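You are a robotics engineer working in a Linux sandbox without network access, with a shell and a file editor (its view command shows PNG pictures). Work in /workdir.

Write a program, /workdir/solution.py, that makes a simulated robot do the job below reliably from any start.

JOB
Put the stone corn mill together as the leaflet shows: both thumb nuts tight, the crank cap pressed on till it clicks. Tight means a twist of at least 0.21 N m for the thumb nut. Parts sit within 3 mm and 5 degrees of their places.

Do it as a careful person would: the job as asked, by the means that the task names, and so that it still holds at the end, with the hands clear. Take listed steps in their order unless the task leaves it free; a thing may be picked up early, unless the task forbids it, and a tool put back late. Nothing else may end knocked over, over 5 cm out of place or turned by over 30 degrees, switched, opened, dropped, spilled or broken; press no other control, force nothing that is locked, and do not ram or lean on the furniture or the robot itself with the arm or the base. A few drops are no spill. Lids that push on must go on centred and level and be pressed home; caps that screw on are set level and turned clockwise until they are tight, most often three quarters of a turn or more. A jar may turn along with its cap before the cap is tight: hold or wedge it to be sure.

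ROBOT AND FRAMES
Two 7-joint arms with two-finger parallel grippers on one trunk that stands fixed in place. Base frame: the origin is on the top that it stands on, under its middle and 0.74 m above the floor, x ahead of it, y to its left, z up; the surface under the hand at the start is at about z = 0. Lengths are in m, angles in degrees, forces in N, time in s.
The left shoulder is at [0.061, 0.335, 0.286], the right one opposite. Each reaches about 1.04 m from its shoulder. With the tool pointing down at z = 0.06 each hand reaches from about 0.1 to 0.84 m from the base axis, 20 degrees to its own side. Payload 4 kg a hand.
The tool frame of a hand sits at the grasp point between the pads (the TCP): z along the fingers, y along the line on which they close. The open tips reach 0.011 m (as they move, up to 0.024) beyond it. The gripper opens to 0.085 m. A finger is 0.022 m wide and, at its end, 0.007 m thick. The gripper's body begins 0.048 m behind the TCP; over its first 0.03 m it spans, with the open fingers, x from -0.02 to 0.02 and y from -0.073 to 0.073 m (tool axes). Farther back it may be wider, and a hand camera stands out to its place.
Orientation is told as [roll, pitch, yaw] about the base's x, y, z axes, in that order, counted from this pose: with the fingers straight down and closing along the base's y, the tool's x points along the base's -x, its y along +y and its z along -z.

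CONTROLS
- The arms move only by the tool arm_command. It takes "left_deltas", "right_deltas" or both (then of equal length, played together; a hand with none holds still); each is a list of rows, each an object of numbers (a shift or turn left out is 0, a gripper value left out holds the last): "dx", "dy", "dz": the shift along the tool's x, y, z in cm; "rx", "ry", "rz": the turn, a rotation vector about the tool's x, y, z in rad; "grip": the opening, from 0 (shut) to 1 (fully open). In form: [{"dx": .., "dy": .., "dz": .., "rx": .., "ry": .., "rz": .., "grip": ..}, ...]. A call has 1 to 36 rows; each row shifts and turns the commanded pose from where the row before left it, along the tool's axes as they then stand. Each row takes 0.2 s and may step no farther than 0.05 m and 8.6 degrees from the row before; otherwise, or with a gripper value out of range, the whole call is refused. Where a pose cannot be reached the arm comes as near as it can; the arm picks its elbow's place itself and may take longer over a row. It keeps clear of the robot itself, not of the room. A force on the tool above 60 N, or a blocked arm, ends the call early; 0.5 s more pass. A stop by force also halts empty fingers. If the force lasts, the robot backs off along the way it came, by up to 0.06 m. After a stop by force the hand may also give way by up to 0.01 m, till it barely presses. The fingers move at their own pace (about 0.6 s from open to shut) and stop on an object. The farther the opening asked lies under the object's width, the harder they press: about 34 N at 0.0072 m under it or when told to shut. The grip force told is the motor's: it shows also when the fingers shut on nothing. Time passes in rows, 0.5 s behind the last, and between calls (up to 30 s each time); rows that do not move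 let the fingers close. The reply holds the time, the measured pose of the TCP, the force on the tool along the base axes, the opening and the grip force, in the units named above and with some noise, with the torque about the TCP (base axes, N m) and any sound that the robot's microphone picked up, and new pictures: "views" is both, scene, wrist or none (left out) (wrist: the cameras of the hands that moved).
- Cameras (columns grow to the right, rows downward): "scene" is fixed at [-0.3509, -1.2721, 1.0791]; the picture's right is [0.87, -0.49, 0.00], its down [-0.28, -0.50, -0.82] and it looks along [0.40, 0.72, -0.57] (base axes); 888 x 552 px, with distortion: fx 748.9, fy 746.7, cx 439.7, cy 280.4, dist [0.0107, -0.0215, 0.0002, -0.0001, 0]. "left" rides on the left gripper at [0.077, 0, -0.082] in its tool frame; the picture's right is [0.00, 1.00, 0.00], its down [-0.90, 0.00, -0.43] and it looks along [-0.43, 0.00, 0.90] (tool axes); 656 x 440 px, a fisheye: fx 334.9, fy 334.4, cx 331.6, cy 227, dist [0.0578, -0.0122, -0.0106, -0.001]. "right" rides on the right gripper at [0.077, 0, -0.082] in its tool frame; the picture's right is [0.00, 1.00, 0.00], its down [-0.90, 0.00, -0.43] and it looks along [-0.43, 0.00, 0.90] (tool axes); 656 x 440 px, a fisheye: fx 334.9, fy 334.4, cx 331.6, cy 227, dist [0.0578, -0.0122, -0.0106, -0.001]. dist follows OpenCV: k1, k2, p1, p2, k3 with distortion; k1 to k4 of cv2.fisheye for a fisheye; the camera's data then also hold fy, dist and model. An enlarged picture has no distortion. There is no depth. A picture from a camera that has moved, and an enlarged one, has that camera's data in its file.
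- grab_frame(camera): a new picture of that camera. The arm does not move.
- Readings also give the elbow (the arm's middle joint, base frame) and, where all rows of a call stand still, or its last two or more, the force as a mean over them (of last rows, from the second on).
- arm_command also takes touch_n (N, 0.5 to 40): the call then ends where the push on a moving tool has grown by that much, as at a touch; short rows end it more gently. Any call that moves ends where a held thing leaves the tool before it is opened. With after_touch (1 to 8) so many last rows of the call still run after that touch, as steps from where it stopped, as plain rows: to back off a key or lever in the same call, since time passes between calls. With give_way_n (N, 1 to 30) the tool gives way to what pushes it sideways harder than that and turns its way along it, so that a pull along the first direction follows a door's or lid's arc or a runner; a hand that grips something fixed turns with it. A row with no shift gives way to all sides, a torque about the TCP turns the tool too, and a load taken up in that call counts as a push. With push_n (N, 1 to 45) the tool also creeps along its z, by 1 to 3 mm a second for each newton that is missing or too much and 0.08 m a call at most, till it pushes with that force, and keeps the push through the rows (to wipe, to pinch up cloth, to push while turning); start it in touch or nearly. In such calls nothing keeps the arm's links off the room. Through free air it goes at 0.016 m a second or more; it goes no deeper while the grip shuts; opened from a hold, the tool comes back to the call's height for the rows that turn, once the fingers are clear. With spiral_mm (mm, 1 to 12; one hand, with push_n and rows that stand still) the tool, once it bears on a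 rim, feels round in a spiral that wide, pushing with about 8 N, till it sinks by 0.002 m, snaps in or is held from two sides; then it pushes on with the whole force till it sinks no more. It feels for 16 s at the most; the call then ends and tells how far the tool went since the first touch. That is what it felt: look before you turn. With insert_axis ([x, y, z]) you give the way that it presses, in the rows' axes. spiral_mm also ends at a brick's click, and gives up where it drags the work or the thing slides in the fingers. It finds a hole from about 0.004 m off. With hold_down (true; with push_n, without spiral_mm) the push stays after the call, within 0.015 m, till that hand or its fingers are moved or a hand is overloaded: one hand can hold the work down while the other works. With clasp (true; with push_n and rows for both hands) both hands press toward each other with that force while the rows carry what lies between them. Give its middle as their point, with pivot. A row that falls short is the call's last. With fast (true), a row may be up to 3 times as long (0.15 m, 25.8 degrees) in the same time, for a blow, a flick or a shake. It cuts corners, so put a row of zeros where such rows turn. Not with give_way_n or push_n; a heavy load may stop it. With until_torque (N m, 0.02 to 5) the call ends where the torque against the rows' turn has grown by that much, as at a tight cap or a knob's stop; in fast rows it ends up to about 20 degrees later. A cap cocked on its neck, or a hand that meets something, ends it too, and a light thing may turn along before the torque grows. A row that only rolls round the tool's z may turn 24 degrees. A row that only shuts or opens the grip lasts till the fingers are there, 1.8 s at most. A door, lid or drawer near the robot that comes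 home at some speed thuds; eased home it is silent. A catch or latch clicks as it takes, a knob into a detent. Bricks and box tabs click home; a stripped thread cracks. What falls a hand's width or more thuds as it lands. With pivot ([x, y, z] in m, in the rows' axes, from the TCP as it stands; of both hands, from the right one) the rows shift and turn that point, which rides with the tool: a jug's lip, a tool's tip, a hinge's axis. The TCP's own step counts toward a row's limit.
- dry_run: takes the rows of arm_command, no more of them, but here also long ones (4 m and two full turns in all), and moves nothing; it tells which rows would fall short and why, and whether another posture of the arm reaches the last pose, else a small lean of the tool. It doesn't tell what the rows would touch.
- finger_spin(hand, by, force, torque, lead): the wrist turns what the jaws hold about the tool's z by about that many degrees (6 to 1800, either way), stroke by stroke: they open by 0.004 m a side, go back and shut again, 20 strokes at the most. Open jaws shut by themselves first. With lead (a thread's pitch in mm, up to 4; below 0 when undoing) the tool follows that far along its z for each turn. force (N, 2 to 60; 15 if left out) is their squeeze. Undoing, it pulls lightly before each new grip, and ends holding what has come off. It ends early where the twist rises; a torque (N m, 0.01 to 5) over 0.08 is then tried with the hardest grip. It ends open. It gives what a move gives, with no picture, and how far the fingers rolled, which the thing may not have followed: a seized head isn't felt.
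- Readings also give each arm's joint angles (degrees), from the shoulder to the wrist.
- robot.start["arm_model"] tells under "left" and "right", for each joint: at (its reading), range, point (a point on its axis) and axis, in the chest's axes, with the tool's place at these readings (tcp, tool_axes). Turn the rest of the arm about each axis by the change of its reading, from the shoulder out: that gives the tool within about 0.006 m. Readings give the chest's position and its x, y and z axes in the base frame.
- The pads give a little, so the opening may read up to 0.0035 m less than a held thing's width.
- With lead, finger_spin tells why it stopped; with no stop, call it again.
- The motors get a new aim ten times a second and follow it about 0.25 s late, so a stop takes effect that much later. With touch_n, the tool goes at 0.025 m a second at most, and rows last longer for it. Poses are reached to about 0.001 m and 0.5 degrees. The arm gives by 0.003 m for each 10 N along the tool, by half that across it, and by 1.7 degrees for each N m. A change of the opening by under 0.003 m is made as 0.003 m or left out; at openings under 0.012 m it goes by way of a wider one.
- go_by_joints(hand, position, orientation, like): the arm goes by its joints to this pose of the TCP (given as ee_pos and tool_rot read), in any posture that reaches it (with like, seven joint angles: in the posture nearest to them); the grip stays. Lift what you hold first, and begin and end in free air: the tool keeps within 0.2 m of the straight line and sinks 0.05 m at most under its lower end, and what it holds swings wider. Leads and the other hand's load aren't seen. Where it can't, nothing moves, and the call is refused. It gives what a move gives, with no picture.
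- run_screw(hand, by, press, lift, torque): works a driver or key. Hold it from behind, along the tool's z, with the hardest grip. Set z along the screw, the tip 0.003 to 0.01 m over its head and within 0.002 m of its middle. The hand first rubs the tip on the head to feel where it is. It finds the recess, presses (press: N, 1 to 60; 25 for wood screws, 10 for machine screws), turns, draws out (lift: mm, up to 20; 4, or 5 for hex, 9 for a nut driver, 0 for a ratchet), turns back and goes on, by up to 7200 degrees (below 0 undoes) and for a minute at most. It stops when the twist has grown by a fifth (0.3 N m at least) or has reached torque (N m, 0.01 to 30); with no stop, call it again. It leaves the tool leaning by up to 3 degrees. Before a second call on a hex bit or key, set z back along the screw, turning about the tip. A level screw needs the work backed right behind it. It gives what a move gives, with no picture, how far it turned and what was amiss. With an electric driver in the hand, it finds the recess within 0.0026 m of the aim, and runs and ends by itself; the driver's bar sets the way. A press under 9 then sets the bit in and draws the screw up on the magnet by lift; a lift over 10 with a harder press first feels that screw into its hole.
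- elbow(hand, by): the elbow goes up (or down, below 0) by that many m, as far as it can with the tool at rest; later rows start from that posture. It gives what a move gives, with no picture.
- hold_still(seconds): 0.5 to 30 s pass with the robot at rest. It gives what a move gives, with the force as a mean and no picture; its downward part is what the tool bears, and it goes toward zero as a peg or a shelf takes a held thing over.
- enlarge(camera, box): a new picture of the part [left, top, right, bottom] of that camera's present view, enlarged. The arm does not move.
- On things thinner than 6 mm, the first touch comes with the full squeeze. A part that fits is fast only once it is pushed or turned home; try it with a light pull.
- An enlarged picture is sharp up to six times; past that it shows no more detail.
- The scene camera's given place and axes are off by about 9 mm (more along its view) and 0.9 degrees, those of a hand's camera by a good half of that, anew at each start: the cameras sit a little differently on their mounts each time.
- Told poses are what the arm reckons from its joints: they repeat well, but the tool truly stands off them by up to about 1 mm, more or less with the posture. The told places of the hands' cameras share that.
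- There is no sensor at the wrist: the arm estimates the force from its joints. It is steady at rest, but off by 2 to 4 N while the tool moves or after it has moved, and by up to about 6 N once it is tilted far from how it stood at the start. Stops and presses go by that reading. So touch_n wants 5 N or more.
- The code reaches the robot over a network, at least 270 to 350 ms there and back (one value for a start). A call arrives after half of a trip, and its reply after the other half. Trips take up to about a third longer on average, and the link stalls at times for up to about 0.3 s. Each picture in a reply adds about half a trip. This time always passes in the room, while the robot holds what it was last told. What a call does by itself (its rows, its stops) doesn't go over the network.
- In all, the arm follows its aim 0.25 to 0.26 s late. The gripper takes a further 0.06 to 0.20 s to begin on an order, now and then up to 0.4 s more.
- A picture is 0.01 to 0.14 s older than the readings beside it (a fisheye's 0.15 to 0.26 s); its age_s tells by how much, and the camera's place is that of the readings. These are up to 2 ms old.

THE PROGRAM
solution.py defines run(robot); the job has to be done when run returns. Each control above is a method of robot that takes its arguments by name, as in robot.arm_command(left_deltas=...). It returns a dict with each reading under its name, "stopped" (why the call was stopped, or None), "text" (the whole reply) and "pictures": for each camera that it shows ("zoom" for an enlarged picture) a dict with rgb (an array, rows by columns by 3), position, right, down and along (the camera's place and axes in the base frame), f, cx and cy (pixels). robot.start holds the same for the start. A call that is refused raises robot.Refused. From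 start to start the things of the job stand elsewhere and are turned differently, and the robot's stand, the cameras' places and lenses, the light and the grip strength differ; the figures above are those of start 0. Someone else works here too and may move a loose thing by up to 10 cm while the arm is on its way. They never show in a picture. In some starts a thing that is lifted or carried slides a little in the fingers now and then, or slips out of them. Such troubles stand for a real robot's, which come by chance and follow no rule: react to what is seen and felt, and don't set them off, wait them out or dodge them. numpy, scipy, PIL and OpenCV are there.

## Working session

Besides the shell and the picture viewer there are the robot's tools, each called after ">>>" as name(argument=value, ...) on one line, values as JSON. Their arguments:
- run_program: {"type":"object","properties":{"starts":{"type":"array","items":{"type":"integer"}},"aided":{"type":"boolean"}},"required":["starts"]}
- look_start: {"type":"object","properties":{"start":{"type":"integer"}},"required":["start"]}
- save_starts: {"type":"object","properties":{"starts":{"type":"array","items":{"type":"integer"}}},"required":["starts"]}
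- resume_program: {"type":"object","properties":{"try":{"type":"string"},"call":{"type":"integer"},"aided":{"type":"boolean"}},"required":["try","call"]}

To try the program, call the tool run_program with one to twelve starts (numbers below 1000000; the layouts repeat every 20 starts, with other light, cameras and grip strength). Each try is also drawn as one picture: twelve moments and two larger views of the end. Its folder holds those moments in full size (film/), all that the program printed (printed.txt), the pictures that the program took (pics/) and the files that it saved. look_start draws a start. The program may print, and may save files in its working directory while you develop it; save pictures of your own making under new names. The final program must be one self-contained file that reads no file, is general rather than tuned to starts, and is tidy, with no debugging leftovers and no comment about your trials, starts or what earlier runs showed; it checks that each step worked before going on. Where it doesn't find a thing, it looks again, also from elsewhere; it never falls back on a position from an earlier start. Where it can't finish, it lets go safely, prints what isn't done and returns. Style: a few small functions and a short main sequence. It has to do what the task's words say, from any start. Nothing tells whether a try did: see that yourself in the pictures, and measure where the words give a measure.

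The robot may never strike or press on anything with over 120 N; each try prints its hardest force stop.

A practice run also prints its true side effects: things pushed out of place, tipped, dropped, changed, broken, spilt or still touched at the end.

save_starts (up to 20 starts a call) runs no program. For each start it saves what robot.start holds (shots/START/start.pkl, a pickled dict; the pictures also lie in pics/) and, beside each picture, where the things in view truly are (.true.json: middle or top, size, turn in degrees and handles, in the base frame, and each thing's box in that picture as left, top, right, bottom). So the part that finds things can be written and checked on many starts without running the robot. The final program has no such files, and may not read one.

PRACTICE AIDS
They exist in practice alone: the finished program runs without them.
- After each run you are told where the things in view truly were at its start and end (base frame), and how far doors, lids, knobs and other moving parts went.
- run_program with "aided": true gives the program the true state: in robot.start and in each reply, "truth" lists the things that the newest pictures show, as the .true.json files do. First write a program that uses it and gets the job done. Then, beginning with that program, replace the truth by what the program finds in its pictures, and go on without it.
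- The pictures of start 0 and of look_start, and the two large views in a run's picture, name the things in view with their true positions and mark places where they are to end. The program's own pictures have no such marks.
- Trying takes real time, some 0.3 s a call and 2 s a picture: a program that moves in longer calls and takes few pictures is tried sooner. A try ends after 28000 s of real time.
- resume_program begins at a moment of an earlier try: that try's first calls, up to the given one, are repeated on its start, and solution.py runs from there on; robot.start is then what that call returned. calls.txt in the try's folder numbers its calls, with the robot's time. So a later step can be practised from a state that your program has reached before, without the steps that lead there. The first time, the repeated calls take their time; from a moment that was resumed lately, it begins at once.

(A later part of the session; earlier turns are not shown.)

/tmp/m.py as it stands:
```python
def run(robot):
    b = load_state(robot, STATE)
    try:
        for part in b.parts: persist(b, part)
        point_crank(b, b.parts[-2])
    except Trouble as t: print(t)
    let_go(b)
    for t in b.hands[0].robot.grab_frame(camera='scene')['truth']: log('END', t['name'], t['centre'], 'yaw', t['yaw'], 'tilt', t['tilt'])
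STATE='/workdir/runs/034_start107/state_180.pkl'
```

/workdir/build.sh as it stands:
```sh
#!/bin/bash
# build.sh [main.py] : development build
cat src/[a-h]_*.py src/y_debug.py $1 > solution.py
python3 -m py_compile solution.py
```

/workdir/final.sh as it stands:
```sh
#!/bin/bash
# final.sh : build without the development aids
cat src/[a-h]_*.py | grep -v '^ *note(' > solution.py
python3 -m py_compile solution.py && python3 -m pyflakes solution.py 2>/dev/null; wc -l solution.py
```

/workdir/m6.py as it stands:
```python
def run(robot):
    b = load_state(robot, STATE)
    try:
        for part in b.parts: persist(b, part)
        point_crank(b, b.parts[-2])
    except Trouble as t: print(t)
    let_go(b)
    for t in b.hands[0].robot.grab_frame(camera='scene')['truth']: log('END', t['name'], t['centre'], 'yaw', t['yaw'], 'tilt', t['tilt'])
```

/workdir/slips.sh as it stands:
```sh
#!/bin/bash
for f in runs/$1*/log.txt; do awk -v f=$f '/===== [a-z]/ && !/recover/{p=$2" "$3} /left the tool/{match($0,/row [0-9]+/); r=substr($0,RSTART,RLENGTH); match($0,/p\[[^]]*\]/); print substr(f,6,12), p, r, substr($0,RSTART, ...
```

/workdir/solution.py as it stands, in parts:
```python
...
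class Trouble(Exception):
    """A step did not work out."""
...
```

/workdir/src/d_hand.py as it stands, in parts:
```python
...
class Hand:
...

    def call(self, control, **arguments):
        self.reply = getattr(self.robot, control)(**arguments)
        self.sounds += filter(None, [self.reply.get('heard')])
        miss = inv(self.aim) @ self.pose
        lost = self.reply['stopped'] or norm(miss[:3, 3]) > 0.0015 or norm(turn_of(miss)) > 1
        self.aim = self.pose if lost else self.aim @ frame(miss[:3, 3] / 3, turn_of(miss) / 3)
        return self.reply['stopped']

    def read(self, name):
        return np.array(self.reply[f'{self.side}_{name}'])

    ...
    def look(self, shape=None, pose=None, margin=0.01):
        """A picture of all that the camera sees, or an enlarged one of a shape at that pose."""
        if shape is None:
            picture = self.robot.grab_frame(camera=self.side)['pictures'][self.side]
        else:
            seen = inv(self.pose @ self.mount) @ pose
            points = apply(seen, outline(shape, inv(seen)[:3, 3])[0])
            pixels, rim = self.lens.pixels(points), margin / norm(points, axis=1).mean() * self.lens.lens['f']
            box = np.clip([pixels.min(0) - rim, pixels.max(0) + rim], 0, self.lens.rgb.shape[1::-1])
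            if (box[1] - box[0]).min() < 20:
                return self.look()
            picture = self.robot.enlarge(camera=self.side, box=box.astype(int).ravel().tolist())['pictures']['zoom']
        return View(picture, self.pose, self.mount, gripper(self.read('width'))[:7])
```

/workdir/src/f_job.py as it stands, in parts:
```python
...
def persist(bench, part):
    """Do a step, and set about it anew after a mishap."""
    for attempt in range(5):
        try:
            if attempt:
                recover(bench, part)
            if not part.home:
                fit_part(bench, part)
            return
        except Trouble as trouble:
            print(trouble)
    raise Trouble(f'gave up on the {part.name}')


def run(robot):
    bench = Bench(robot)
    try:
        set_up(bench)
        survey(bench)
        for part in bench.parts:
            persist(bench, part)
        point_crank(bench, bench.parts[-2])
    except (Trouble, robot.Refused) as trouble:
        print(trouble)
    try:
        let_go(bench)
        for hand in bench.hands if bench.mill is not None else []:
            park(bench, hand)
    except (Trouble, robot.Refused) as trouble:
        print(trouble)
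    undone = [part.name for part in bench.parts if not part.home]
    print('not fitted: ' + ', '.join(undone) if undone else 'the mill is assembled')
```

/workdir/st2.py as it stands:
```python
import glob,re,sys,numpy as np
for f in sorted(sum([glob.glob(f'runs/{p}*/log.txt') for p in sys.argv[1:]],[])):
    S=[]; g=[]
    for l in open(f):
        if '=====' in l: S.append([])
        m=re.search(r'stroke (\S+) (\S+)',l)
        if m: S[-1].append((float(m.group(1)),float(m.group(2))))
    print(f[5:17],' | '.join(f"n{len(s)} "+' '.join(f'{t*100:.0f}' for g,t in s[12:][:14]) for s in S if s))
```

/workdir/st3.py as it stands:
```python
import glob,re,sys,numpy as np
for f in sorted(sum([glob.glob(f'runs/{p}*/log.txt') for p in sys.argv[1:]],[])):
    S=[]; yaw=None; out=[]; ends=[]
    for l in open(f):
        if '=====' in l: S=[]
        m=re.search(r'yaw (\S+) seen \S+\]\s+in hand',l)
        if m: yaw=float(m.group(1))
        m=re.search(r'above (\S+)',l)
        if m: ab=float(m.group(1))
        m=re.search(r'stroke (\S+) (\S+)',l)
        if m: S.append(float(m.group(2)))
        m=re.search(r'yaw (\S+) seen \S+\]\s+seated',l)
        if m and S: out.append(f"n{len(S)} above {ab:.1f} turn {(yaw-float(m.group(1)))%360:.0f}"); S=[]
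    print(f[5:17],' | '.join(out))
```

>>> resume_program(try="034_start107", call=180, aided=true)

```text
start 107: the program ran to its end; ended at 1516 s after 350 calls; force stops 0; side effects: none; picture: runs/035_start107/film.png
truly, at the start (base frame, m): masa pan middle [0.442, 0.255, 0.027], turned -90.0 degrees; mill spindle middle [0.482, 0.125, 0.097], turned -90.0 degrees; lower millstone middle [0.227, 0.318, 0.029], turned -26.0 degrees; upper millstone middle [0.248, 0.178, 0.03], turned -84.0 degrees; feed worm middle [0.526, -0.008, 0.041], turned -65.0 degrees; spacer sleeve middle [0.353, 0.122, 0.03], turned -28.0 degrees; spacer sleeve middle [0.227, -0.026, 0.03], turned -51.0 degrees; mill hopper middle [0.45, -0.405, 0.035], turned -85.0 degrees; mill crank middle [0.404, -0.249, 0.034], turned 13.0 degrees; thumb nut middle [0.289, -0.279, 0.021], turned 162.0 degrees; thumb nut middle [0.223, -0.356, 0.021], turned 2.0 degrees; crank cap middle [0.27, -0.36, 0.02], turned 52.0 degrees; mill foot middle [0.372, -0.04, 0.078], turned -90.0 degrees; mill leaflet middle [0.665, -0.046, 0.133], turned -93.0 degrees; white parts board middle [0.372, -0.04, 0.024], turned -90.0 degrees
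truly, at the end (base frame, m): masa pan middle [0.373, -0.04, 0.045], turned -119.0 degrees; mill spindle middle [0.372, -0.041, 0.115], turned -90.0 degrees; lower millstone middle [0.373, -0.041, 0.083], turned -6.0 degrees; upper millstone middle [0.373, -0.041, 0.104], turned 77.0 degrees; feed worm middle [0.373, -0.04, 0.129], turned -50.0 degrees; spacer sleeve middle [0.373, -0.136, 0.104], turned -84.0 degrees; spacer sleeve middle [0.372, 0.056, 0.104], turned -35.0 degrees; mill hopper middle [0.372, -0.04, 0.145], turned 90.0 degrees; mill crank middle [0.329, -0.041, 0.193], turned 180.0 degrees; thumb nut middle [0.372, 0.056, 0.136], turned 132.0 degrees; thumb nut middle [0.372, -0.136, 0.136], turned 128.0 degrees; crank cap middle [0.372, -0.041, 0.197], turned 169.0 degrees; mill foot middle [0.372, -0.04, 0.078], turned -90.0 degrees; white parts board middle [0.372, -0.04, 0.024], turned -90.0 degrees; mill leaflet middle [0.665, -0.046, 0.133], turned -93.0 degrees
the part slipped out of the fingers
```

```bash
cd /workdir && python3 st3.py 035; sed -i 's/s\[12:\]\[:14\]/s[12:][:20]/' st2.py; python3 st2.py 035; ./slips.sh 035;  (cat m6.py; echo "STATE='/workdir/runs/034_start206/state_182.pkl'") > /tmp/m.py; ./build.sh /tmp/m.py
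```

```text
035_start107 n28 above 7.6 turn 30 | n28 above 8.2 turn 24
035_start107 n28 10 12 15 21 17 6 -5 11 17 9 -4 19 23 11 1 28 | n28 16 50 -1 23 11 20 -4 32 17 1 5 12 12 14 8 -7
035_start107 thumb nut row 3 p[239.1, -361.5, 88.3]
       NOW thumb nut [0.372, 0.056, 0.136] yaw 132.0 tilt 0
       NOW thumb nut [0.225, -0.356, 0.021] yaw 1.0 tilt 0
```

>>> resume_program(try="034_start206", call=182, aided=true)

```text
start 206: the program ran to its end; ended at 1093 s after 230 calls; force stops 0; side effects: none; picture: runs/036_start206/film.png
truly, at the start (base frame, m): masa pan middle [0.479, 0.313, 0.027], turned 127.0 degrees; mill spindle middle [0.482, 0.125, 0.097], turned -90.0 degrees; lower millstone middle [0.266, 0.302, 0.029], turned -147.0 degrees; upper millstone middle [0.277, 0.14, 0.03], turned -90.0 degrees; feed worm middle [0.492, -0.142, 0.041], turned -8.0 degrees; spacer sleeve middle [0.277, -0.308, 0.03], turned 138.0 degrees; spacer sleeve middle [0.311, -0.257, 0.03], turned -19.0 degrees; mill hopper middle [0.462, -0.302, 0.035], turned -90.0 degrees; mill crank middle [0.236, -0.123, 0.034], turned -72.0 degrees; thumb nut middle [0.346, -0.343, 0.021], turned -106.0 degrees; thumb nut middle [0.267, -0.378, 0.021], turned -90.0 degrees; crank cap middle [0.229, -0.338, 0.02], turned -74.0 degrees; mill leaflet middle [0.664, -0.027, 0.133], turned -87.0 degrees; mill foot middle [0.372, -0.04, 0.078], turned -90.0 degrees; white parts board middle [0.372, -0.04, 0.024], turned -90.0 degrees; red salsa jar middle [0.252, -0.535, 0.036], turned -100.0 degrees
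truly, at the end (base frame, m): masa pan middle [0.372, -0.04, 0.045], turned 84.0 degrees; mill spindle middle [0.372, -0.04, 0.115], turned -90.0 degrees; lower millstone middle [0.373, -0.04, 0.083], turned -132.0 degrees; upper millstone middle [0.374, -0.04, 0.104], turned -74.0 degrees; feed worm middle [0.373, -0.04, 0.129], turned 20.0 degrees; spacer sleeve middle [0.372, 0.057, 0.104], turned -99.0 degrees; spacer sleeve middle [0.372, -0.136, 0.104], turned -1.0 degrees; mill hopper middle [0.372, -0.04, 0.145], turned -90.0 degrees; mill crank middle [0.33, -0.04, 0.193], turned -180.0 degrees; thumb nut middle [0.372, 0.056, 0.136], turned -74.0 degrees; thumb nut middle [0.372, -0.136, 0.136], turned 38.0 degrees; crank cap middle [0.372, -0.039, 0.197], turned -96.0 degrees; mill foot middle [0.372, -0.04, 0.078], turned -90.0 degrees; white parts board middle [0.372, -0.04, 0.024], turned -90.0 degrees; mill leaflet middle [0.664, -0.027, 0.133], turned -87.0 degrees
```

```bash
cd /workdir && python3 st3.py 036; python3 st2.py 036; ./slips.sh 036
```

```text
036_start206 n16 above 7.9 turn 26 | n16 above 7.4 turn 22
036_start206 n16 50 50 50 50 | n16 50 50 50 50
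036_start206 thumb nut SLID in hand 0.8 [-0.72, 0.1, 3.59] true-seen [0.3, 0.4, 0.8] tilt 0
```

```bash
cd /workdir && grep -l crack runs/*/log.txt; grep -ho "'heard': '[^']*'" runs/03[4-6]*/log.txt runs/02[024]*/log.txt | sort | uniq -c; python3 - <<'EOF'
s=open('src/d_hand.py').read()
s=s.replace("""    def call(self, control, **arguments):
        self.reply = getattr(self.robot, control)(**arguments)
""","""    def ask(self, control, **arguments):
        try:
            return getattr(self.robot, control)(**arguments)
        except self.robot.Refused as refusal:
            raise Trouble(f'{control} was refused: {refusal}')

    def call(self, control, **arguments):
        \"\"\"Ask for a move, and keep track of the commanded pose; returns why it was stopped, if it was.\"\"\"
        self.reply = self.ask(control, **arguments)
""")
s=s.replace("self.robot.grab_frame(camera=self.side)['pictures']","self.ask('grab_frame', camera=self.side)['pictures']")
s=s.replace("self.robot.enlarge(camera=self.side, box=","self.ask('enlarge', camera=self.side, box=")
open('src/d_hand.py','w').write(s)
s=open('src/f_job.py').read()
s=s.replace("except (Trouble, robot.Refused) as trouble:","except Trouble as trouble:")
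open('src/f_job.py','w').write(s)
EOF
grep -n "robot\.\|ask(" src/[a-h]_*.py; ./final.sh; awk 'length>120' solution.py | wc -l; ./build.sh
```

```text
     27 'heard': 'snap'
      9 'heard': 'thud'
src/d_hand.py:32:        self.robot, self.side, self.reply = robot, side, robot.start
src/d_hand.py:35:        self.lens = View(robot.start['pictures'][side], None)
src/d_hand.py:41:    def ask(self, control, **arguments):
src/d_hand.py:44:        except self.robot.Refused as refusal:
src/d_hand.py:49:        self.reply = self.ask(control, **arguments)
src/d_hand.py:142:            picture = self.ask('grab_frame', camera=self.side)['pictures'][self.side]
src/d_hand.py:150:            picture = self.ask('enlarge', camera=self.side, box=box.astype(int).ravel().tolist())['pictures']['zoom']
1073 solution.py
4
```

```bash
cd /workdir && cat m7.py; grep -A1 '===== spindle' runs/034_start206/log.txt
```

```text
_init = Load.__init__
def init(self, bench, part, grip, hand, hold):
    if part.name != 'spindle': return _init(self, bench, part, grip, hand, hold)
    _init(self, bench, part, Grip((0, 0, 106 + UP), 8, (0,)), hand, raised(hold, UP / 1000))
    self.width = 0.012; self.grasped = self.held = inv(hand.pose) @ raised(self.pose, UP / 1000)
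Load.__init__ = init
def run(robot):
    b = load_state(robot, STATE)
    try:
        for part in b.parts[:2]: persist(b, part)
    except Trouble as t: print(t)
    let_go(b)
    ===== spindle
== state 68 after call 68
```

```bash
cd /workdir && sed -i 's/self.width = 0.012;/self.width = 0.010;/; s/Grip((0, 0, 106 + UP), 8, (0,))/Grip((0, 0, 106 + UP), 10, (0,))/' m7.py; (cat m7.py; echo "STATE='/workdir/runs/034_start206/state_68.pkl'; UP=47") > /tmp/m.py; ./build.sh /tmp/m.py
```

```text
(no output)
```

>>> resume_program(try="034_start206", call=68, aided=true)

```text
start 206: the program ran to its end; ended at 217 s after 18 calls; force stops 0; side effects: none; picture: runs/037_start206/film.png
truly, at the start (base frame, m): masa pan middle [0.479, 0.313, 0.027], turned 127.0 degrees; mill spindle middle [0.482, 0.125, 0.097], turned -90.0 degrees; lower millstone middle [0.266, 0.302, 0.029], turned -147.0 degrees; upper millstone middle [0.277, 0.14, 0.03], turned -90.0 degrees; feed worm middle [0.492, -0.142, 0.041], turned -8.0 degrees; spacer sleeve middle [0.277, -0.308, 0.03], turned 138.0 degrees; spacer sleeve middle [0.311, -0.257, 0.03], turned -19.0 degrees; mill hopper middle [0.462, -0.302, 0.035], turned -90.0 degrees; mill crank middle [0.236, -0.123, 0.034], turned -72.0 degrees; thumb nut middle [0.346, -0.343, 0.021], turned -106.0 degrees; thumb nut middle [0.267, -0.378, 0.021], turned -90.0 degrees; crank cap middle [0.229, -0.338, 0.02], turned -74.0 degrees; mill leaflet middle [0.664, -0.027, 0.133], turned -87.0 degrees; mill foot middle [0.372, -0.04, 0.078], turned -90.0 degrees; white parts board middle [0.372, -0.04, 0.024], turned -90.0 degrees; red salsa jar middle [0.252, -0.535, 0.036], turned -100.0 degrees
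truly, at the end (base frame, m): masa pan middle [0.372, -0.04, 0.045], turned 84.0 degrees; mill spindle middle [0.372, -0.04, 0.115], turned -90.0 degrees; lower millstone middle [0.266, 0.302, 0.029], turned -147.0 degrees; upper millstone middle [0.277, 0.14, 0.03], turned -90.0 degrees; feed worm middle [0.492, -0.142, 0.041], turned -8.0 degrees; spacer sleeve middle [0.277, -0.308, 0.03], turned 138.0 degrees; spacer sleeve middle [0.311, -0.257, 0.03], turned -19.0 degrees; mill hopper middle [0.462, -0.302, 0.035], turned -90.0 degrees; mill crank middle [0.236, -0.123, 0.034], turned -72.0 degrees; thumb nut middle [0.346, -0.343, 0.021], turned -106.0 degrees; thumb nut middle [0.267, -0.378, 0.021], turned -90.0 degrees; crank cap middle [0.229, -0.338, 0.02], turned -74.0 degrees; mill foot middle [0.372, -0.04, 0.078], turned -90.0 degrees; white parts board middle [0.372, -0.04, 0.024], turned -90.0 degrees; red salsa jar middle [0.252, -0.535, 0.036], turned -100.0 degrees; green salsa jar middle [0.272, -0.625, 0.036], turned -98.0 degrees
```

```bash
cd /workdir && (cat m7.py; echo "STATE='/workdir/runs/034_start206/state_68.pkl'; UP=27") > /tmp/m.py; ./build.sh /tmp/m.py
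```

```text
(no output)
```

>>> resume_program(try="034_start206", call=68, aided=true)

```text
start 206: the program ran to its end; ended at 219 s after 18 calls; force stops 0; side effects: none; picture: runs/038_start206/film.png
truly, at the start (base frame, m): masa pan middle [0.479, 0.313, 0.027], turned 127.0 degrees; mill spindle middle [0.482, 0.125, 0.097], turned -90.0 degrees; lower millstone middle [0.266, 0.302, 0.029], turned -147.0 degrees; upper millstone middle [0.277, 0.14, 0.03], turned -90.0 degrees; feed worm middle [0.492, -0.142, 0.041], turned -8.0 degrees; spacer sleeve middle [0.277, -0.308, 0.03], turned 138.0 degrees; spacer sleeve middle [0.311, -0.257, 0.03], turned -19.0 degrees; mill hopper middle [0.462, -0.302, 0.035], turned -90.0 degrees; mill crank middle [0.236, -0.123, 0.034], turned -72.0 degrees; thumb nut middle [0.346, -0.343, 0.021], turned -106.0 degrees; thumb nut middle [0.267, -0.378, 0.021], turned -90.0 degrees; crank cap middle [0.229, -0.338, 0.02], turned -74.0 degrees; mill leaflet middle [0.664, -0.027, 0.133], turned -87.0 degrees; mill foot middle [0.372, -0.04, 0.078], turned -90.0 degrees; white parts board middle [0.372, -0.04, 0.024], turned -90.0 degrees; red salsa jar middle [0.252, -0.535, 0.036], turned -100.0 degrees
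truly, at the end (base frame, m): masa pan middle [0.372, -0.04, 0.045], turned 84.0 degrees; mill spindle middle [0.372, -0.04, 0.115], turned -84.0 degrees; lower millstone middle [0.266, 0.302, 0.029], turned -147.0 degrees; upper millstone middle [0.277, 0.14, 0.03], turned -90.0 degrees; feed worm middle [0.492, -0.142, 0.041], turned -8.0 degrees; spacer sleeve middle [0.277, -0.308, 0.03], turned 138.0 degrees; spacer sleeve middle [0.311, -0.257, 0.03], turned -19.0 degrees; mill hopper middle [0.462, -0.302, 0.035], turned -90.0 degrees; mill crank middle [0.236, -0.123, 0.034], turned -72.0 degrees; thumb nut middle [0.346, -0.343, 0.021], turned -106.0 degrees; thumb nut middle [0.267, -0.378, 0.021], turned -90.0 degrees; crank cap middle [0.229, -0.338, 0.02], turned -74.0 degrees; mill foot middle [0.372, -0.04, 0.078], turned -90.0 degrees; white parts board middle [0.372, -0.04, 0.024], turned -90.0 degrees; red salsa jar middle [0.252, -0.535, 0.036], turned -100.0 degrees; mill leaflet middle [0.664, -0.027, 0.133], turned -87.0 degrees
```

```bash
cd /workdir && grep -h -E "in hand|above|seated|PRINT" runs/037*/log.txt runs/038*/log.txt | cut -c1-170
```

```text
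    (o077) [true-seen [0.1, -0.2, -1.4] tilt 0 yaw -90 seen 0]    in hand 0.83 [0.72, 0.14, 46.21] [0.04, -0.14, 0.07]
    above 0.79
    (o082) [true-seen [0.3, -0.1, 0.5] tilt 0 yaw -90 seen 0]    seated 0.77 [-0.25, -0.32, -0.03] [-0.09, -0.1, 39.93]
    (o077) [true-seen [0.9, -0.6, 1.6] tilt 0 yaw -85 seen -0]    in hand 0.81 [-0.73, 0.19, 28.17] [0.04, 0.38, 0.02]
    above -1.27
    (o082) [true-seen [0.2, -0.1, 0.6] tilt 0 yaw -84 seen 1]    seated 0.76 [-0.05, -0.3, -0.1] [-0.08, -0.12, 40.69]
```

```bash
cd /workdir && ./build.sh
```

```text
(no output)
```

>>> run_program(starts=[312,313,314,315,316,317,318,319,320,321,322,323], aided=true)

```text
start 312: the program ran to its end; ended at 1143 s after 404 calls; force stops 0; side effects: none; picture: runs/039_start312/film.png
truly, at the start (base frame, m): masa pan middle [0.392, 0.255, 0.027], turned -90.0 degrees; mill spindle middle [0.432, 0.125, 0.097], turned -90.0 degrees; lower millstone middle [0.233, 0.324, 0.029], turned 150.0 degrees; upper millstone middle [0.227, 0.14, 0.03], turned -90.0 degrees; feed worm middle [0.374, 0.145, 0.041], turned -73.0 degrees; spacer sleeve middle [0.268, -0.389, 0.03], turned -154.0 degrees; spacer sleeve middle [0.303, -0.217, 0.03], turned -105.0 degrees; mill hopper middle [0.412, -0.302, 0.035], turned -90.0 degrees; mill crank middle [0.283, -0.298, 0.034], turned -156.0 degrees; thumb nut middle [0.179, -0.345, 0.021], turned -154.0 degrees; thumb nut middle [0.21, -0.139, 0.021], turned -118.0 degrees; crank cap middle [0.186, -0.015, 0.02], turned 37.0 degrees; mill leaflet middle [0.621, 0.028, 0.133], turned -88.0 degrees; mill foot middle [0.322, -0.04, 0.078], turned -90.0 degrees; white parts board middle [0.322, -0.04, 0.024],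 turned -90.0 degrees
truly, at the end (base frame, m): masa pan middle [0.322, -0.04, 0.045], turned -135.0 degrees; mill spindle middle [0.322, -0.04, 0.115], turned -90.0 degrees; lower millstone middle [0.323, -0.04, 0.083], turned 159.0 degrees; upper millstone middle [0.324, -0.041, 0.104], turned -136.0 degrees; feed worm middle [0.322, -0.039, 0.129], turned -83.0 degrees; spacer sleeve middle [0.322, 0.056, 0.104], turned 163.0 degrees; spacer sleeve middle [0.322, -0.136, 0.104], turned -98.0 degrees; mill hopper middle [0.322, -0.039, 0.145], turned -90.0 degrees; mill crank middle [0.279, -0.04, 0.193], turned -180.0 degrees; thumb nut middle [0.322, -0.136, 0.136], turned -45.0 degrees; thumb nut middle [0.322, 0.056, 0.136], turned -129.0 degrees; crank cap middle [0.322, -0.04, 0.197], turned -22.0 degrees; red salsa jar middle [0.202, -0.535, 0.036], turned -100.0 degrees; green salsa jar middle [0.222, -0.625, 0.036], turned -98.0 degrees; masa flour box middle [0.242, -0.73, 0.038], turned -7.0 degrees; mill leaflet middle [0.621, 0.028, 0.133], turned -88.0 degrees
the mill is assembled

start 313: the program ran to its end; ended at 1567 s after 550 calls; force stops 0; side effects: none; picture: runs/039_start313/film.png
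truly, at the start (base frame, m): masa pan middle [0.459, 0.404, 0.027], turned -88.0 degrees; mill spindle middle [0.432, 0.225, 0.097], turned -90.0 degrees; lower millstone middle [0.281, 0.424, 0.029], turned -74.0 degrees; upper millstone middle [0.259, 0.265, 0.03], turned -178.0 degrees; feed worm middle [0.454, 0.134, 0.041], turned -87.0 degrees; spacer sleeve middle [0.329, -0.257, 0.03], turned -90.0 degrees; spacer sleeve middle [0.202, -0.046, 0.03], turned 169.0 degrees; mill hopper middle [0.412, -0.202, 0.035], turned -90.0 degrees; mill crank middle [0.185, -0.291, 0.034], turned 28.0 degrees; thumb nut middle [0.262, -0.124, 0.021], turned 106.0 degrees; thumb nut middle [0.21, -0.142, 0.021], turned 173.0 degrees; crank cap middle [0.198, 0.013, 0.02], turned -38.0 degrees; mill foot middle [0.322, 0.06, 0.078], turned -90.0 degrees; white parts board middle [0.322, 0.06, 0.024], turned -90.0 degrees; mill leaflet middle [0.599, 0.06, 0.133], turned -90.0 degrees
truly, at the end (base frame, m): masa pan middle [0.321, 0.059, 0.045], turned -163.0 degrees; mill spindle middle [0.322, 0.06, 0.115], turned -90.0 degrees; lower millstone middle [0.323, 0.06, 0.083], turned 36.0 degrees; upper millstone middle [0.322, 0.061, 0.104], turned -163.0 degrees; feed worm middle [0.322, 0.06, 0.129], turned -87.0 degrees; spacer sleeve middle [0.322, 0.157, 0.104], turned -58.0 degrees; spacer sleeve middle [0.322, -0.036, 0.104], turned -173.0 degrees; mill hopper middle [0.321, 0.06, 0.145], turned -90.0 degrees; mill crank middle [0.279, 0.059, 0.193], turned 180.0 degrees; thumb nut middle [0.322, -0.036, 0.136], turned 95.0 degrees; thumb nut middle [0.322, 0.156, 0.136], turned -122.0 degrees; crank cap middle [0.321, 0.059, 0.197], turned 7.0 degrees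; green salsa jar middle [0.222, -0.525, 0.036], turned -98.0 degrees; red salsa jar middle [0.202, -0.435, 0.036], turned -100.0 degrees; masa flour box middle [0.242, -0.63, 0.038], turned -7.0 degrees; mill leaflet middle [0.599, 0.06, 0.133], turned -90.0 degrees
the sleeve has shifted in the fingers
the sleeve has shifted in the fingers
the sleeve has shifted in the fingers
the sleeve has shifted in the fingers
the mill is assembled

start 314: the program ran to its end; ended at 1258 s after 453 calls; force stops 0; side effects: none; picture: runs/039_start314/film.png
truly, at the start (base frame, m): masa pan middle [0.484, 0.283, 0.027], turned -92.0 degrees; mill spindle middle [0.482, 0.125, 0.097], turned -90.0 degrees; lower millstone middle [0.236, 0.317, 0.029], turned 126.0 degrees; upper millstone middle [0.277, 0.14, 0.03], turned -90.0 degrees; feed worm middle [0.451, 0.124, 0.041], turned -5.0 degrees; spacer sleeve middle [0.293, -0.308, 0.03], turned 155.0 degrees; spacer sleeve middle [0.223, 0.026, 0.03], turned -118.0 degrees; mill hopper middle [0.462, -0.302, 0.035], turned -90.0 degrees; mill crank middle [0.332, -0.297, 0.034], turned -90.0 degrees; thumb nut middle [0.334, -0.19, 0.021], turned -157.0 degrees; thumb nut middle [0.35, -0.408, 0.021], turned -44.0 degrees; crank cap middle [0.287, -0.233, 0.02], turned 167.0 degrees; mill foot middle [0.372, -0.04, 0.078], turned -90.0 degrees; white parts board middle [0.372, -0.04, 0.024], turned -90.0 degrees; mill leaflet middle [0.673, -0.053, 0.133], turned -90.0 degrees
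truly, at the end (base frame, m): masa pan middle [0.371, -0.04, 0.045], turned -135.0 degrees; mill spindle middle [0.372, -0.039, 0.115], turned -89.0 degrees; lower millstone middle [0.373, -0.04, 0.083], turned 141.0 degrees; upper millstone middle [0.374, -0.038, 0.104], turned -74.0 degrees; feed worm middle [0.373, -0.04, 0.129], turned -50.0 degrees; spacer sleeve middle [0.372, -0.136, 0.104], turned -146.0 degrees; spacer sleeve middle [0.372, 0.057, 0.104], turned -118.0 degrees; mill hopper middle [0.372, -0.04, 0.145], turned -90.0 degrees; mill crank middle [0.33, -0.04, 0.193], turned -179.0 degrees; thumb nut middle [0.372, -0.136, 0.136], turned -41.0 degrees; thumb nut middle [0.372, 0.056, 0.136], turned 37.0 degrees; crank cap middle [0.372, -0.039, 0.197], turned -161.0 degrees; red salsa jar middle [0.252, -0.535, 0.036], turned -100.0 degrees; green salsa jar middle [0.272, -0.625, 0.036], turned -98.0 degrees; masa flour box middle [0.292, -0.73, 0.038], turned -7.0 degrees
the cap has shifted in the fingers
the mill is assembled

start 315: the program ran to its end; ended at 1221 s after 422 calls; force stops 0; side effects: none; picture: runs/039_start315/film.png
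truly, at the start (base frame, m): masa pan middle [0.387, 0.373, 0.027], turned -111.0 degrees; mill spindle middle [0.432, 0.175, 0.097], turned -90.0 degrees; lower millstone middle [0.227, 0.325, 0.029], turned -90.0 degrees; upper millstone middle [0.186, 0.204, 0.03], turned 4.0 degrees; feed worm middle [0.426, 0.047, 0.041], turned -81.0 degrees; spacer sleeve middle [0.208, -0.113, 0.03], turned 23.0 degrees; spacer sleeve middle [0.304, -0.223, 0.03], turned 5.0 degrees; mill hopper middle [0.412, -0.252, 0.035], turned -90.0 degrees; mill crank middle [0.284, -0.321, 0.034], turned -137.0 degrees; thumb nut middle [0.198, -0.337, 0.021], turned -74.0 degrees; thumb nut middle [0.213, -0.068, 0.021], turned 167.0 degrees; crank cap middle [0.264, -0.184, 0.02], turned 129.0 degrees; mill leaflet middle [0.62, -0.022, 0.133], turned -87.0 degrees; mill foot middle [0.322, 0.01, 0.078], turned -90.0 degrees; white parts board middle [0.322, 0.01, 0.024], turned -90.0 degrees
truly, at the end (base frame, m): masa pan middle [0.321, 0.01, 0.045], turned -171.0 degrees; mill spindle middle [0.322, 0.01, 0.115], turned -89.0 degrees; lower millstone middle [0.323, 0.01, 0.083], turned -54.0 degrees; upper millstone middle [0.324, 0.011, 0.104], turned 153.0 degrees; feed worm middle [0.322, 0.01, 0.129], turned -67.0 degrees; spacer sleeve middle [0.322, 0.106, 0.104], turned 68.0 degrees; spacer sleeve middle [0.322, -0.085, 0.104], turned 18.0 degrees; mill hopper middle [0.321, 0.01, 0.145], turned -90.0 degrees; mill crank middle [0.279, 0.009, 0.193], turned -179.0 degrees; thumb nut middle [0.322, -0.086, 0.136], turned 52.0 degrees; thumb nut middle [0.322, 0.106, 0.136], turned -130.0 degrees; crank cap middle [0.322, 0.01, 0.197], turned 160.0 degrees; red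 salsa jar middle [0.202, -0.485, 0.036], turned -100.0 degrees; green salsa jar middle [0.222, -0.575, 0.036], turned -98.0 degrees; masa flour box middle [0.242, -0.68, 0.038], turned -7.0 degrees
the mill is assembled

start 316: the program ran to its end; ended at 1091 s after 395 calls; force stops 0; side effects: none; picture: runs/039_start316/film.png
truly, at the start (base frame, m): masa pan middle [0.435, 0.366, 0.027], turned 89.0 degrees; mill spindle middle [0.432, 0.175, 0.097], turned -90.0 degrees; lower millstone middle [0.201, 0.354, 0.029], turned 166.0 degrees; upper millstone middle [0.175, 0.165, 0.03], turned 82.0 degrees; feed worm middle [0.429, -0.022, 0.041], turned 123.0 degrees; spacer sleeve middle [0.195, -0.342, 0.03], turned 128.0 degrees; spacer sleeve middle [0.288, -0.356, 0.03], turned 98.0 degrees; mill hopper middle [0.412, -0.252, 0.035], turned -90.0 degrees; mill crank middle [0.261, -0.199, 0.034], turned 113.0 degrees; thumb nut middle [0.207, -0.01, 0.021], turned -170.0 degrees; thumb nut middle [0.241, -0.32, 0.021], turned -98.0 degrees; crank cap middle [0.185, -0.079, 0.02], turned 136.0 degrees; mill foot middle [0.322, 0.01, 0.078], turned -90.0 degrees; white parts board middle [0.322, 0.01, 0.024], turned -90.0 degrees; mill leaflet middle [0.62, 0.041, 0.133], turned -88.0 degrees
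truly, at the end (base frame, m): masa pan middle [0.322, 0.01, 0.045], turned 30.0 degrees; mill spindle middle [0.322, 0.01, 0.115], turned -89.0 degrees; lower millstone middle [0.323, 0.01, 0.083], turned -135.0 degrees; upper millstone middle [0.322, 0.009, 0.104], turned -128.0 degrees; feed worm middle [0.323, 0.01, 0.129], turned 113.0 degrees; spacer sleeve middle [0.323, 0.106, 0.104], turned -53.0 degrees; spacer sleeve middle [0.323, -0.086, 0.104], turned -127.0 degrees; mill hopper middle [0.321, 0.01, 0.145], turned -90.0 degrees; mill crank middle [0.28, 0.01, 0.193], turned -179.0 degrees; thumb nut middle [0.322, 0.106, 0.136], turned -118.0 degrees; thumb nut middle [0.322, -0.086, 0.136], turned -18.0 degrees; crank cap middle [0.322, 0.01, 0.197], turned 166.0 degrees; red salsa jar middle [0.202, -0.485, 0.036], turned -100.0 degrees; green salsa jar middle [0.222, -0.575, 0.036], turned -98.0 degrees; masa flour box middle [0.242, -0.68, 0.038], turned -7.0 degrees; mill leaflet middle [0.62, 0.041, 0.133], turned -88.0 degrees
the mill is assembled

start 317: the program ran to its end; ended at 1470 s after 502 calls; force stops 0; side effects: none; picture: runs/039_start317/film.png
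truly, at the start (base frame, m): masa pan middle [0.469, 0.212, 0.027], turned 127.0 degrees; mill spindle middle [0.482, 0.025, 0.097], turned -90.0 degrees; lower millstone middle [0.268, 0.204, 0.029], turned 6.0 degrees; upper millstone middle [0.247, 0.045, 0.03], turned 171.0 degrees; feed worm middle [0.383, 0.055, 0.041], turned 4.0 degrees; spacer sleeve middle [0.299, -0.501, 0.03], turned 70.0 degrees; spacer sleeve middle [0.232, -0.19, 0.03], turned 137.0 degrees; mill hopper middle [0.444, -0.448, 0.035], turned 85.0 degrees; mill crank middle [0.332, -0.397, 0.034], turned -90.0 degrees; thumb nut middle [0.266, -0.097, 0.021], turned 122.0 degrees; thumb nut middle [0.231, -0.488, 0.021], turned -123.0 degrees; crank cap middle [0.254, -0.44, 0.02], turned -133.0 degrees; mill leaflet middle [0.667, -0.2, 0.133], turned -87.0 degrees; mill foot middle [0.372, -0.14, 0.078], turned -90.0 degrees; white parts board middle [0.372, -0.14, 0.024], turned -90.0 degrees
truly, at the end (base frame, m): masa pan middle [0.372, -0.141, 0.045], turned 83.0 degrees; mill spindle middle [0.373, -0.14, 0.115], turned -91.0 degrees; lower millstone middle [0.373, -0.14, 0.083], turned 22.0 degrees; upper millstone middle [0.375, -0.139, 0.104], turned -54.0 degrees; feed worm middle [0.373, -0.14, 0.129], turned 3.0 degrees; spacer sleeve middle [0.371, -0.236, 0.104], turned 116.0 degrees; spacer sleeve middle [0.372, -0.044, 0.104], turned 159.0 degrees; mill hopper middle [0.372, -0.14, 0.145], turned -90.0 degrees; mill crank middle [0.33, -0.14, 0.193], turned 179.0 degrees; thumb nut middle [0.372, -0.044, 0.136], turned -157.0 degrees; thumb nut middle [0.372, -0.236, 0.136], turned -73.0 degrees; crank cap middle [0.373, -0.14, 0.197], turned -12.0 degrees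; red salsa jar middle [0.252, -0.635, 0.036], turned -100.0 degrees; green salsa jar middle [0.272, -0.725, 0.036], turned -98.0 degrees; masa flour box middle [0.292, -0.83, 0.038], turned -7.0 degrees
the mill is assembled

start 318: the program ran to its end; ended at 1273 s after 433 calls; force stops 0; side effects: none; picture: runs/039_start318/film.png
truly, at the start (base frame, m): masa pan middle [0.392, 0.305, 0.027], turned -90.0 degrees; mill spindle middle [0.432, 0.175, 0.097], turned -90.0 degrees; lower millstone middle [0.227, 0.325, 0.029], turned -90.0 degrees; upper millstone middle [0.227, 0.19, 0.03], turned -90.0 degrees; feed worm middle [0.472, 0.018, 0.041], turned -95.0 degrees; spacer sleeve middle [0.322, -0.212, 0.03], turned 164.0 degrees; spacer sleeve middle [0.271, -0.148, 0.03], turned 90.0 degrees; mill hopper middle [0.417, -0.301, 0.035], turned -179.0 degrees; mill crank middle [0.239, -0.307, 0.034], turned -90.0 degrees; thumb nut middle [0.241, -0.201, 0.021], turned -12.0 degrees; thumb nut middle [0.195, -0.337, 0.021], turned 127.0 degrees; crank cap middle [0.193, -0.004, 0.02], turned 17.0 degrees; mill foot middle [0.322, 0.01, 0.078], turned -90.0 degrees; mill leaflet middle [0.614, 0.003, 0.133], turned -90.0 degrees; white parts board middle [0.322, 0.01, 0.024], turned -90.0 degrees
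truly, at the end (base frame, m): masa pan middle [0.322, 0.01, 0.045], turned -135.0 degrees; mill spindle middle [0.322, 0.01, 0.115], turned -90.0 degrees; lower millstone middle [0.323, 0.01, 0.083], turned -54.0 degrees; upper millstone middle [0.323, 0.011, 0.104], turned 75.0 degrees; feed worm middle [0.323, 0.01, 0.129], turned -112.0 degrees; spacer sleeve middle [0.322, -0.086, 0.104], turned 163.0 degrees; spacer sleeve middle [0.322, 0.106, 0.104], turned 154.0 degrees; mill hopper middle [0.321, 0.011, 0.145], turned -90.0 degrees; mill crank middle [0.28, 0.01, 0.193], turned -180.0 degrees; thumb nut middle [0.322, 0.106, 0.136], turned -53.0 degrees; thumb nut middle [0.322, -0.086, 0.136], turned -121.0 degrees; crank cap middle [0.323, 0.01, 0.197], turned 95.0 degrees; red salsa jar middle [0.202, -0.485, 0.036], turned -100.0 degrees; green salsa jar middle [0.222, -0.575, 0.036], turned -98.0 degrees; masa flour box middle [0.242, -0.68, 0.038], turned -7.0 degrees
the mill is assembled

start 319: the program ran to its end; ended at 1378 s after 464 calls; force stops 0; side effects: none; picture: runs/039_start319/film.png
truly, at the start (base frame, m): masa pan middle [0.436, 0.467, 0.027], turned -90.0 degrees; mill spindle middle [0.482, 0.275, 0.097], turned -90.0 degrees; lower millstone middle [0.258, 0.454, 0.029], turned 51.0 degrees; upper millstone middle [0.277, 0.29, 0.03], turned -90.0 degrees; feed worm middle [0.535, 0.25, 0.041], turned 66.0 degrees; spacer sleeve middle [0.31, -0.259, 0.03], turned 86.0 degrees; spacer sleeve middle [0.27, 0.079, 0.03], turned -180.0 degrees; mill hopper middle [0.462, -0.152, 0.035], turned -90.0 degrees; mill crank middle [0.33, -0.146, 0.034], turned -161.0 degrees; thumb nut middle [0.313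, -0.048, 0.021], turned -21.0 degrees; thumb nut middle [0.24, -0.001, 0.021], turned 56.0 degrees; crank cap middle [0.231, 0.116, 0.02], turned 11.0 degrees; mill foot middle [0.372, 0.11, 0.078], turned -90.0 degrees; white parts board middle [0.372, 0.11, 0.024], turned -90.0 degrees; mill leaflet middle [0.669, 0.127, 0.133], turned -88.0 degrees
truly, at the end (base frame, m): masa pan middle [0.373, 0.108, 0.045], turned -145.0 degrees; mill spindle middle [0.372, 0.11, 0.115], turned -92.0 degrees; lower millstone middle [0.373, 0.109, 0.083], turned 154.0 degrees; upper millstone middle [0.373, 0.11, 0.104], turned -61.0 degrees; feed worm middle [0.372, 0.11, 0.129], turned 51.0 degrees; spacer sleeve middle [0.372, 0.014, 0.104], turned 127.0 degrees; spacer sleeve middle [0.372, 0.206, 0.104], turned -175.0 degrees; mill hopper middle [0.371, 0.11, 0.145], turned -90.0 degrees; mill crank middle [0.329, 0.111, 0.193], turned 178.0 degrees; thumb nut middle [0.372, 0.014, 0.136], turned -3.0 degrees; thumb nut middle [0.372, 0.206, 0.136], turned 24.0 degrees; crank cap middle [0.372, 0.109, 0.197], turned -51.0 degrees; green salsa jar middle [0.272, -0.475, 0.036], turned -98.0 degrees; red salsa jar middle [0.252, -0.385, 0.036], turned -100.0 degrees; masa flour box middle [0.292, -0.58, 0.038], turned -7.0 degrees; mill foot middle [0.372, 0.11, 0.078], turned -90.0 degrees
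the mill is assembled

start 320: the program ran to its end; ended at 870 s after 283 calls; force stops 0; side effects: none; picture: runs/039_start320/film.png
truly, at the start (base frame, m): masa pan middle [0.52, 0.31, 0.027], turned -158.0 degrees; mill spindle middle [0.482, 0.125, 0.097], turned -90.0 degrees; lower millstone middle [0.277, 0.275, 0.029], turned -90.0 degrees; upper millstone middle [0.277, 0.14, 0.03], turned -90.0 degrees; feed worm middle [0.503, -0.019, 0.041], turned 131.0 degrees; spacer sleeve middle [0.376, -0.242, 0.03], turned -102.0 degrees; spacer sleeve middle [0.223, -0.338, 0.03], turned 103.0 degrees; mill hopper middle [0.462, -0.302, 0.035], turned -90.0 degrees; mill crank middle [0.332, -0.297, 0.034], turned -90.0 degrees; thumb nut middle [0.281, -0.338, 0.021], turned 169.0 degrees; thumb nut middle [0.311, -0.396, 0.021], turned 57.0 degrees; crank cap middle [0.25, -0.087, 0.02], turned -166.0 degrees; mill foot middle [0.372, -0.04, 0.078], turned -90.0 degrees; mill leaflet middle [0.663, -0.078, 0.133], turned -88.0 degrees; white parts board middle [0.372, -0.04, 0.024], turned -90.0 degrees
truly, at the end (base frame, m): masa pan middle [0.373, -0.04, 0.045], turned 122.0 degrees; mill spindle middle [0.373, -0.04, 0.115], turned -91.0 degrees; lower millstone middle [0.373, -0.04, 0.083], turned -75.0 degrees; upper millstone middle [0.373, -0.039, 0.104], turned -74.0 degrees; feed worm middle [0.492, 0.007, 0.023], turned 20.0 degrees; spacer sleeve middle [0.376, -0.242, 0.03], turned -102.0 degrees; spacer sleeve middle [0.223, -0.338, 0.03], turned 103.0 degrees; mill hopper middle [0.462, -0.302, 0.035], turned -90.0 degrees; mill crank middle [0.332, -0.297, 0.034], turned -90.0 degrees; thumb nut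 middle [0.281, -0.338, 0.021], turned 169.0 degrees; thumb nut middle [0.311, -0.396, 0.021], turned 57.0 degrees; crank cap middle [0.25, -0.087, 0.02], turned -166.0 degrees; red salsa jar middle [0.252, -0.535, 0.036], turned -100.0 degrees; green salsa jar middle [0.272, -0.625, 0.036], turned -98.0 degrees; masa flour box middle [0.292, -0.73, 0.038], turned -7.0 degrees
the part slipped out of the fingers
the worm is not where it was
the worm is not where it was
the worm is not where it was
the worm is not where it was
gave up on the worm
not fitted: worm, sleeve, sleeve, hopper, thumb nut, thumb nut, crank, cap

start 321: the program ran to its end; ended at 1468 s after 491 calls; force stops 0; side effects: none; picture: runs/039_start321/film.png
truly, at the start (base frame, m): masa pan middle [0.42, 0.276, 0.027], turned -126.0 degrees; mill spindle middle [0.432, 0.075, 0.097], turned -90.0 degrees; lower millstone middle [0.227, 0.225, 0.029], turned -90.0 degrees; upper millstone middle [0.227, 0.09, 0.03], turned -90.0 degrees; feed worm middle [0.475, -0.173, 0.041], turned 57.0 degrees; spacer sleeve middle [0.323, -0.343, 0.03], turned -155.0 degrees; spacer sleeve middle [0.173, -0.242, 0.03], turned -36.0 degrees; mill hopper middle [0.412, -0.352, 0.035], turned -90.0 degrees; mill crank middle [0.282, -0.347, 0.034], turned -90.0 degrees; thumb nut middle [0.214, -0.254, 0.021], turned -92.0 degrees; thumb nut middle [0.324, -0.409, 0.021], turned -74.0 degrees; crank cap middle [0.208, 0.007, 0.02], turned -153.0 degrees; mill leaflet middle [0.613, -0.081, 0.133], turned -90.0 degrees; mill foot middle [0.322, -0.09, 0.078], turned -90.0 degrees; white parts board middle [0.322, -0.09, 0.024], turned -90.0 degrees
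truly, at the end (base frame, m): masa pan middle [0.323, -0.09, 0.045], turned -169.0 degrees; mill spindle middle [0.323, -0.089, 0.115], turned -89.0 degrees; lower millstone middle [0.324, -0.09, 0.083], turned -66.0 degrees; upper millstone middle [0.325, -0.09, 0.104], turned 45.0 degrees; feed worm middle [0.323, -0.09, 0.129], turned 87.0 degrees; spacer sleeve middle [0.322, -0.185, 0.104], turned -126.0 degrees; spacer sleeve middle [0.323, 0.006, 0.104], turned -52.0 degrees; mill hopper middle [0.322, -0.089, 0.145], turned 90.0 degrees; mill crank middle [0.281, -0.09, 0.193], turned -179.0 degrees; thumb nut middle [0.323, 0.006, 0.136], turned -160.0 degrees; thumb nut middle [0.323, -0.186, 0.136], turned -26.0 degrees; crank cap middle [0.323, -0.089, 0.197], turned -174.0 degrees; red salsa jar middle [0.202, -0.585, 0.036], turned -100.0 degrees; green salsa jar middle [0.222, -0.675, 0.036], turned -98.0 degrees; masa flour box middle [0.242, -0.78, 0.038], turned -7.0 degrees
the mill is assembled

start 322: the program ran to its end; ended at 1346 s after 454 calls; force stops 0; side effects: none; picture: runs/039_start322/film.png
truly, at the start (base frame, m): masa pan middle [0.469, 0.311, 0.027], turned -137.0 degrees; mill spindle middle [0.482, 0.125, 0.097], turned -90.0 degrees; lower millstone middle [0.278, 0.312, 0.029], turned -173.0 degrees; upper millstone middle [0.277, 0.14, 0.03], turned -90.0 degrees; feed worm middle [0.372, -0.199, 0.041], turned -10.0 degrees; spacer sleeve middle [0.291, -0.309, 0.03], turned 37.0 degrees; spacer sleeve middle [0.453, -0.262, 0.03], turned -4.0 degrees; mill hopper middle [0.493, -0.357, 0.035], turned 0.0 degrees; mill crank middle [0.262, -0.382, 0.034], turned -149.0 degrees; thumb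 nut middle [0.254, -0.05, 0.021], turned -77.0 degrees; thumb nut middle [0.267, -0.161, 0.021], turned 177.0 degrees; crank cap middle [0.223, -0.138, 0.02], turned 92.0 degrees; mill foot middle [0.372, -0.04, 0.078], turned -90.0 degrees; white parts board middle [0.372, -0.04, 0.024], turned -90.0 degrees; mill leaflet middle [0.676, -0.061, 0.133], turned -89.0 degrees
truly, at the end (base frame, m): masa pan middle [0.372, -0.04, 0.045], turned 180.0 degrees; mill spindle middle [0.372, -0.04, 0.115], turned -91.0 degrees; lower millstone middle [0.373, -0.04, 0.083], turned -157.0 degrees; upper millstone middle [0.373, -0.039, 0.104], turned -74.0 degrees; feed worm middle [0.373, -0.04, 0.129], turned -12.0 degrees; spacer sleeve middle [0.372, -0.135, 0.104], turned 67.0 degrees; spacer sleeve middle [0.372, 0.057, 0.104], turned 100.0 degrees; mill hopper middle [0.372, -0.04, 0.145], turned 90.0 degrees; mill crank middle [0.33, -0.039, 0.194], turned 179.0 degrees; thumb nut middle [0.372, -0.136, 0.136], turned -23.0 degrees; thumb nut middle [0.372, 0.056, 0.136], turned 153.0 degrees; crank cap middle [0.373, -0.04, 0.197], turned 118.0 degrees; red salsa jar middle [0.252, -0.535, 0.036], turned -100.0 degrees; green salsa jar middle [0.272, -0.625, 0.036], turned -98.0 degrees; masa flour box middle [0.292, -0.73, 0.038], turned -7.0 degrees
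the mill is assembled

start 323: the program ran to its end; ended at 1568 s after 545 calls; force stops 0; side effects: none; picture: runs/039_start323/film.png
truly, at the start (base frame, m): masa pan middle [0.389, 0.376, 0.027], turned -82.0 degrees; mill spindle middle [0.432, 0.175, 0.097], turned -90.0 degrees; lower millstone middle [0.196, 0.322, 0.029], turned -62.0 degrees; upper millstone middle [0.227, 0.19, 0.03], turned -90.0 degrees; feed worm middle [0.324, 0.187, 0.041], turned 70.0 degrees; spacer sleeve middle [0.182, 0.049, 0.03], turned -7.0 degrees; spacer sleeve middle [0.191, -0.102, 0.03], turned 103.0 degrees; mill hopper middle [0.412, -0.252, 0.035], turned -90.0 degrees; mill crank middle [0.238, -0.259, 0.034], turned -170.0 degrees; thumb nut middle [0.292, -0.355, 0.021], turned -92.0 degrees; thumb nut middle [0.215, -0.357, 0.021], turned 82.0 degrees; crank cap middle [0.207, -0.002, 0.02], turned -109.0 degrees; mill leaflet middle [0.612, -0.078, 0.133], turned -87.0 degrees; mill foot middle [0.322, 0.01, 0.078], turned -90.0 degrees; white parts board middle [0.322, 0.01, 0.024], turned -90.0 degrees
truly, at the end (base frame, m): masa pan middle [0.322, 0.01, 0.045], turned -144.0 degrees; mill spindle middle [0.322, 0.01, 0.115], turned -89.0 degrees; lower millstone middle [0.323, 0.01, 0.083], turned -6.0 degrees; upper millstone middle [0.323, 0.011, 0.104], turned -59.0 degrees; feed worm middle [0.322, 0.01, 0.129], turned 55.0 degrees; spacer sleeve middle [0.321, -0.085, 0.104], turned -38.0 degrees; spacer sleeve middle [0.322, 0.107, 0.104], turned 132.0 degrees; mill hopper middle [0.322, 0.01, 0.145], turned -91.0 degrees; mill crank middle [0.28, 0.009, 0.193], turned -179.0 degrees; thumb nut middle [0.322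, 0.106, 0.136], turned -48.0 degrees; thumb nut middle [0.322, -0.086, 0.136], turned -139.0 degrees; crank cap middle [0.322, 0.01, 0.197], turned -50.0 degrees; red salsa jar middle [0.202, -0.485, 0.036], turned -100.0 degrees; green salsa jar middle [0.222, -0.575, 0.036], turned -98.0 degrees; masa flour box middle [0.242, -0.68, 0.038], turned -7.0 degrees
the part slipped out of the fingers
the thumb nut is not in the fingers
the mill is assembled
```

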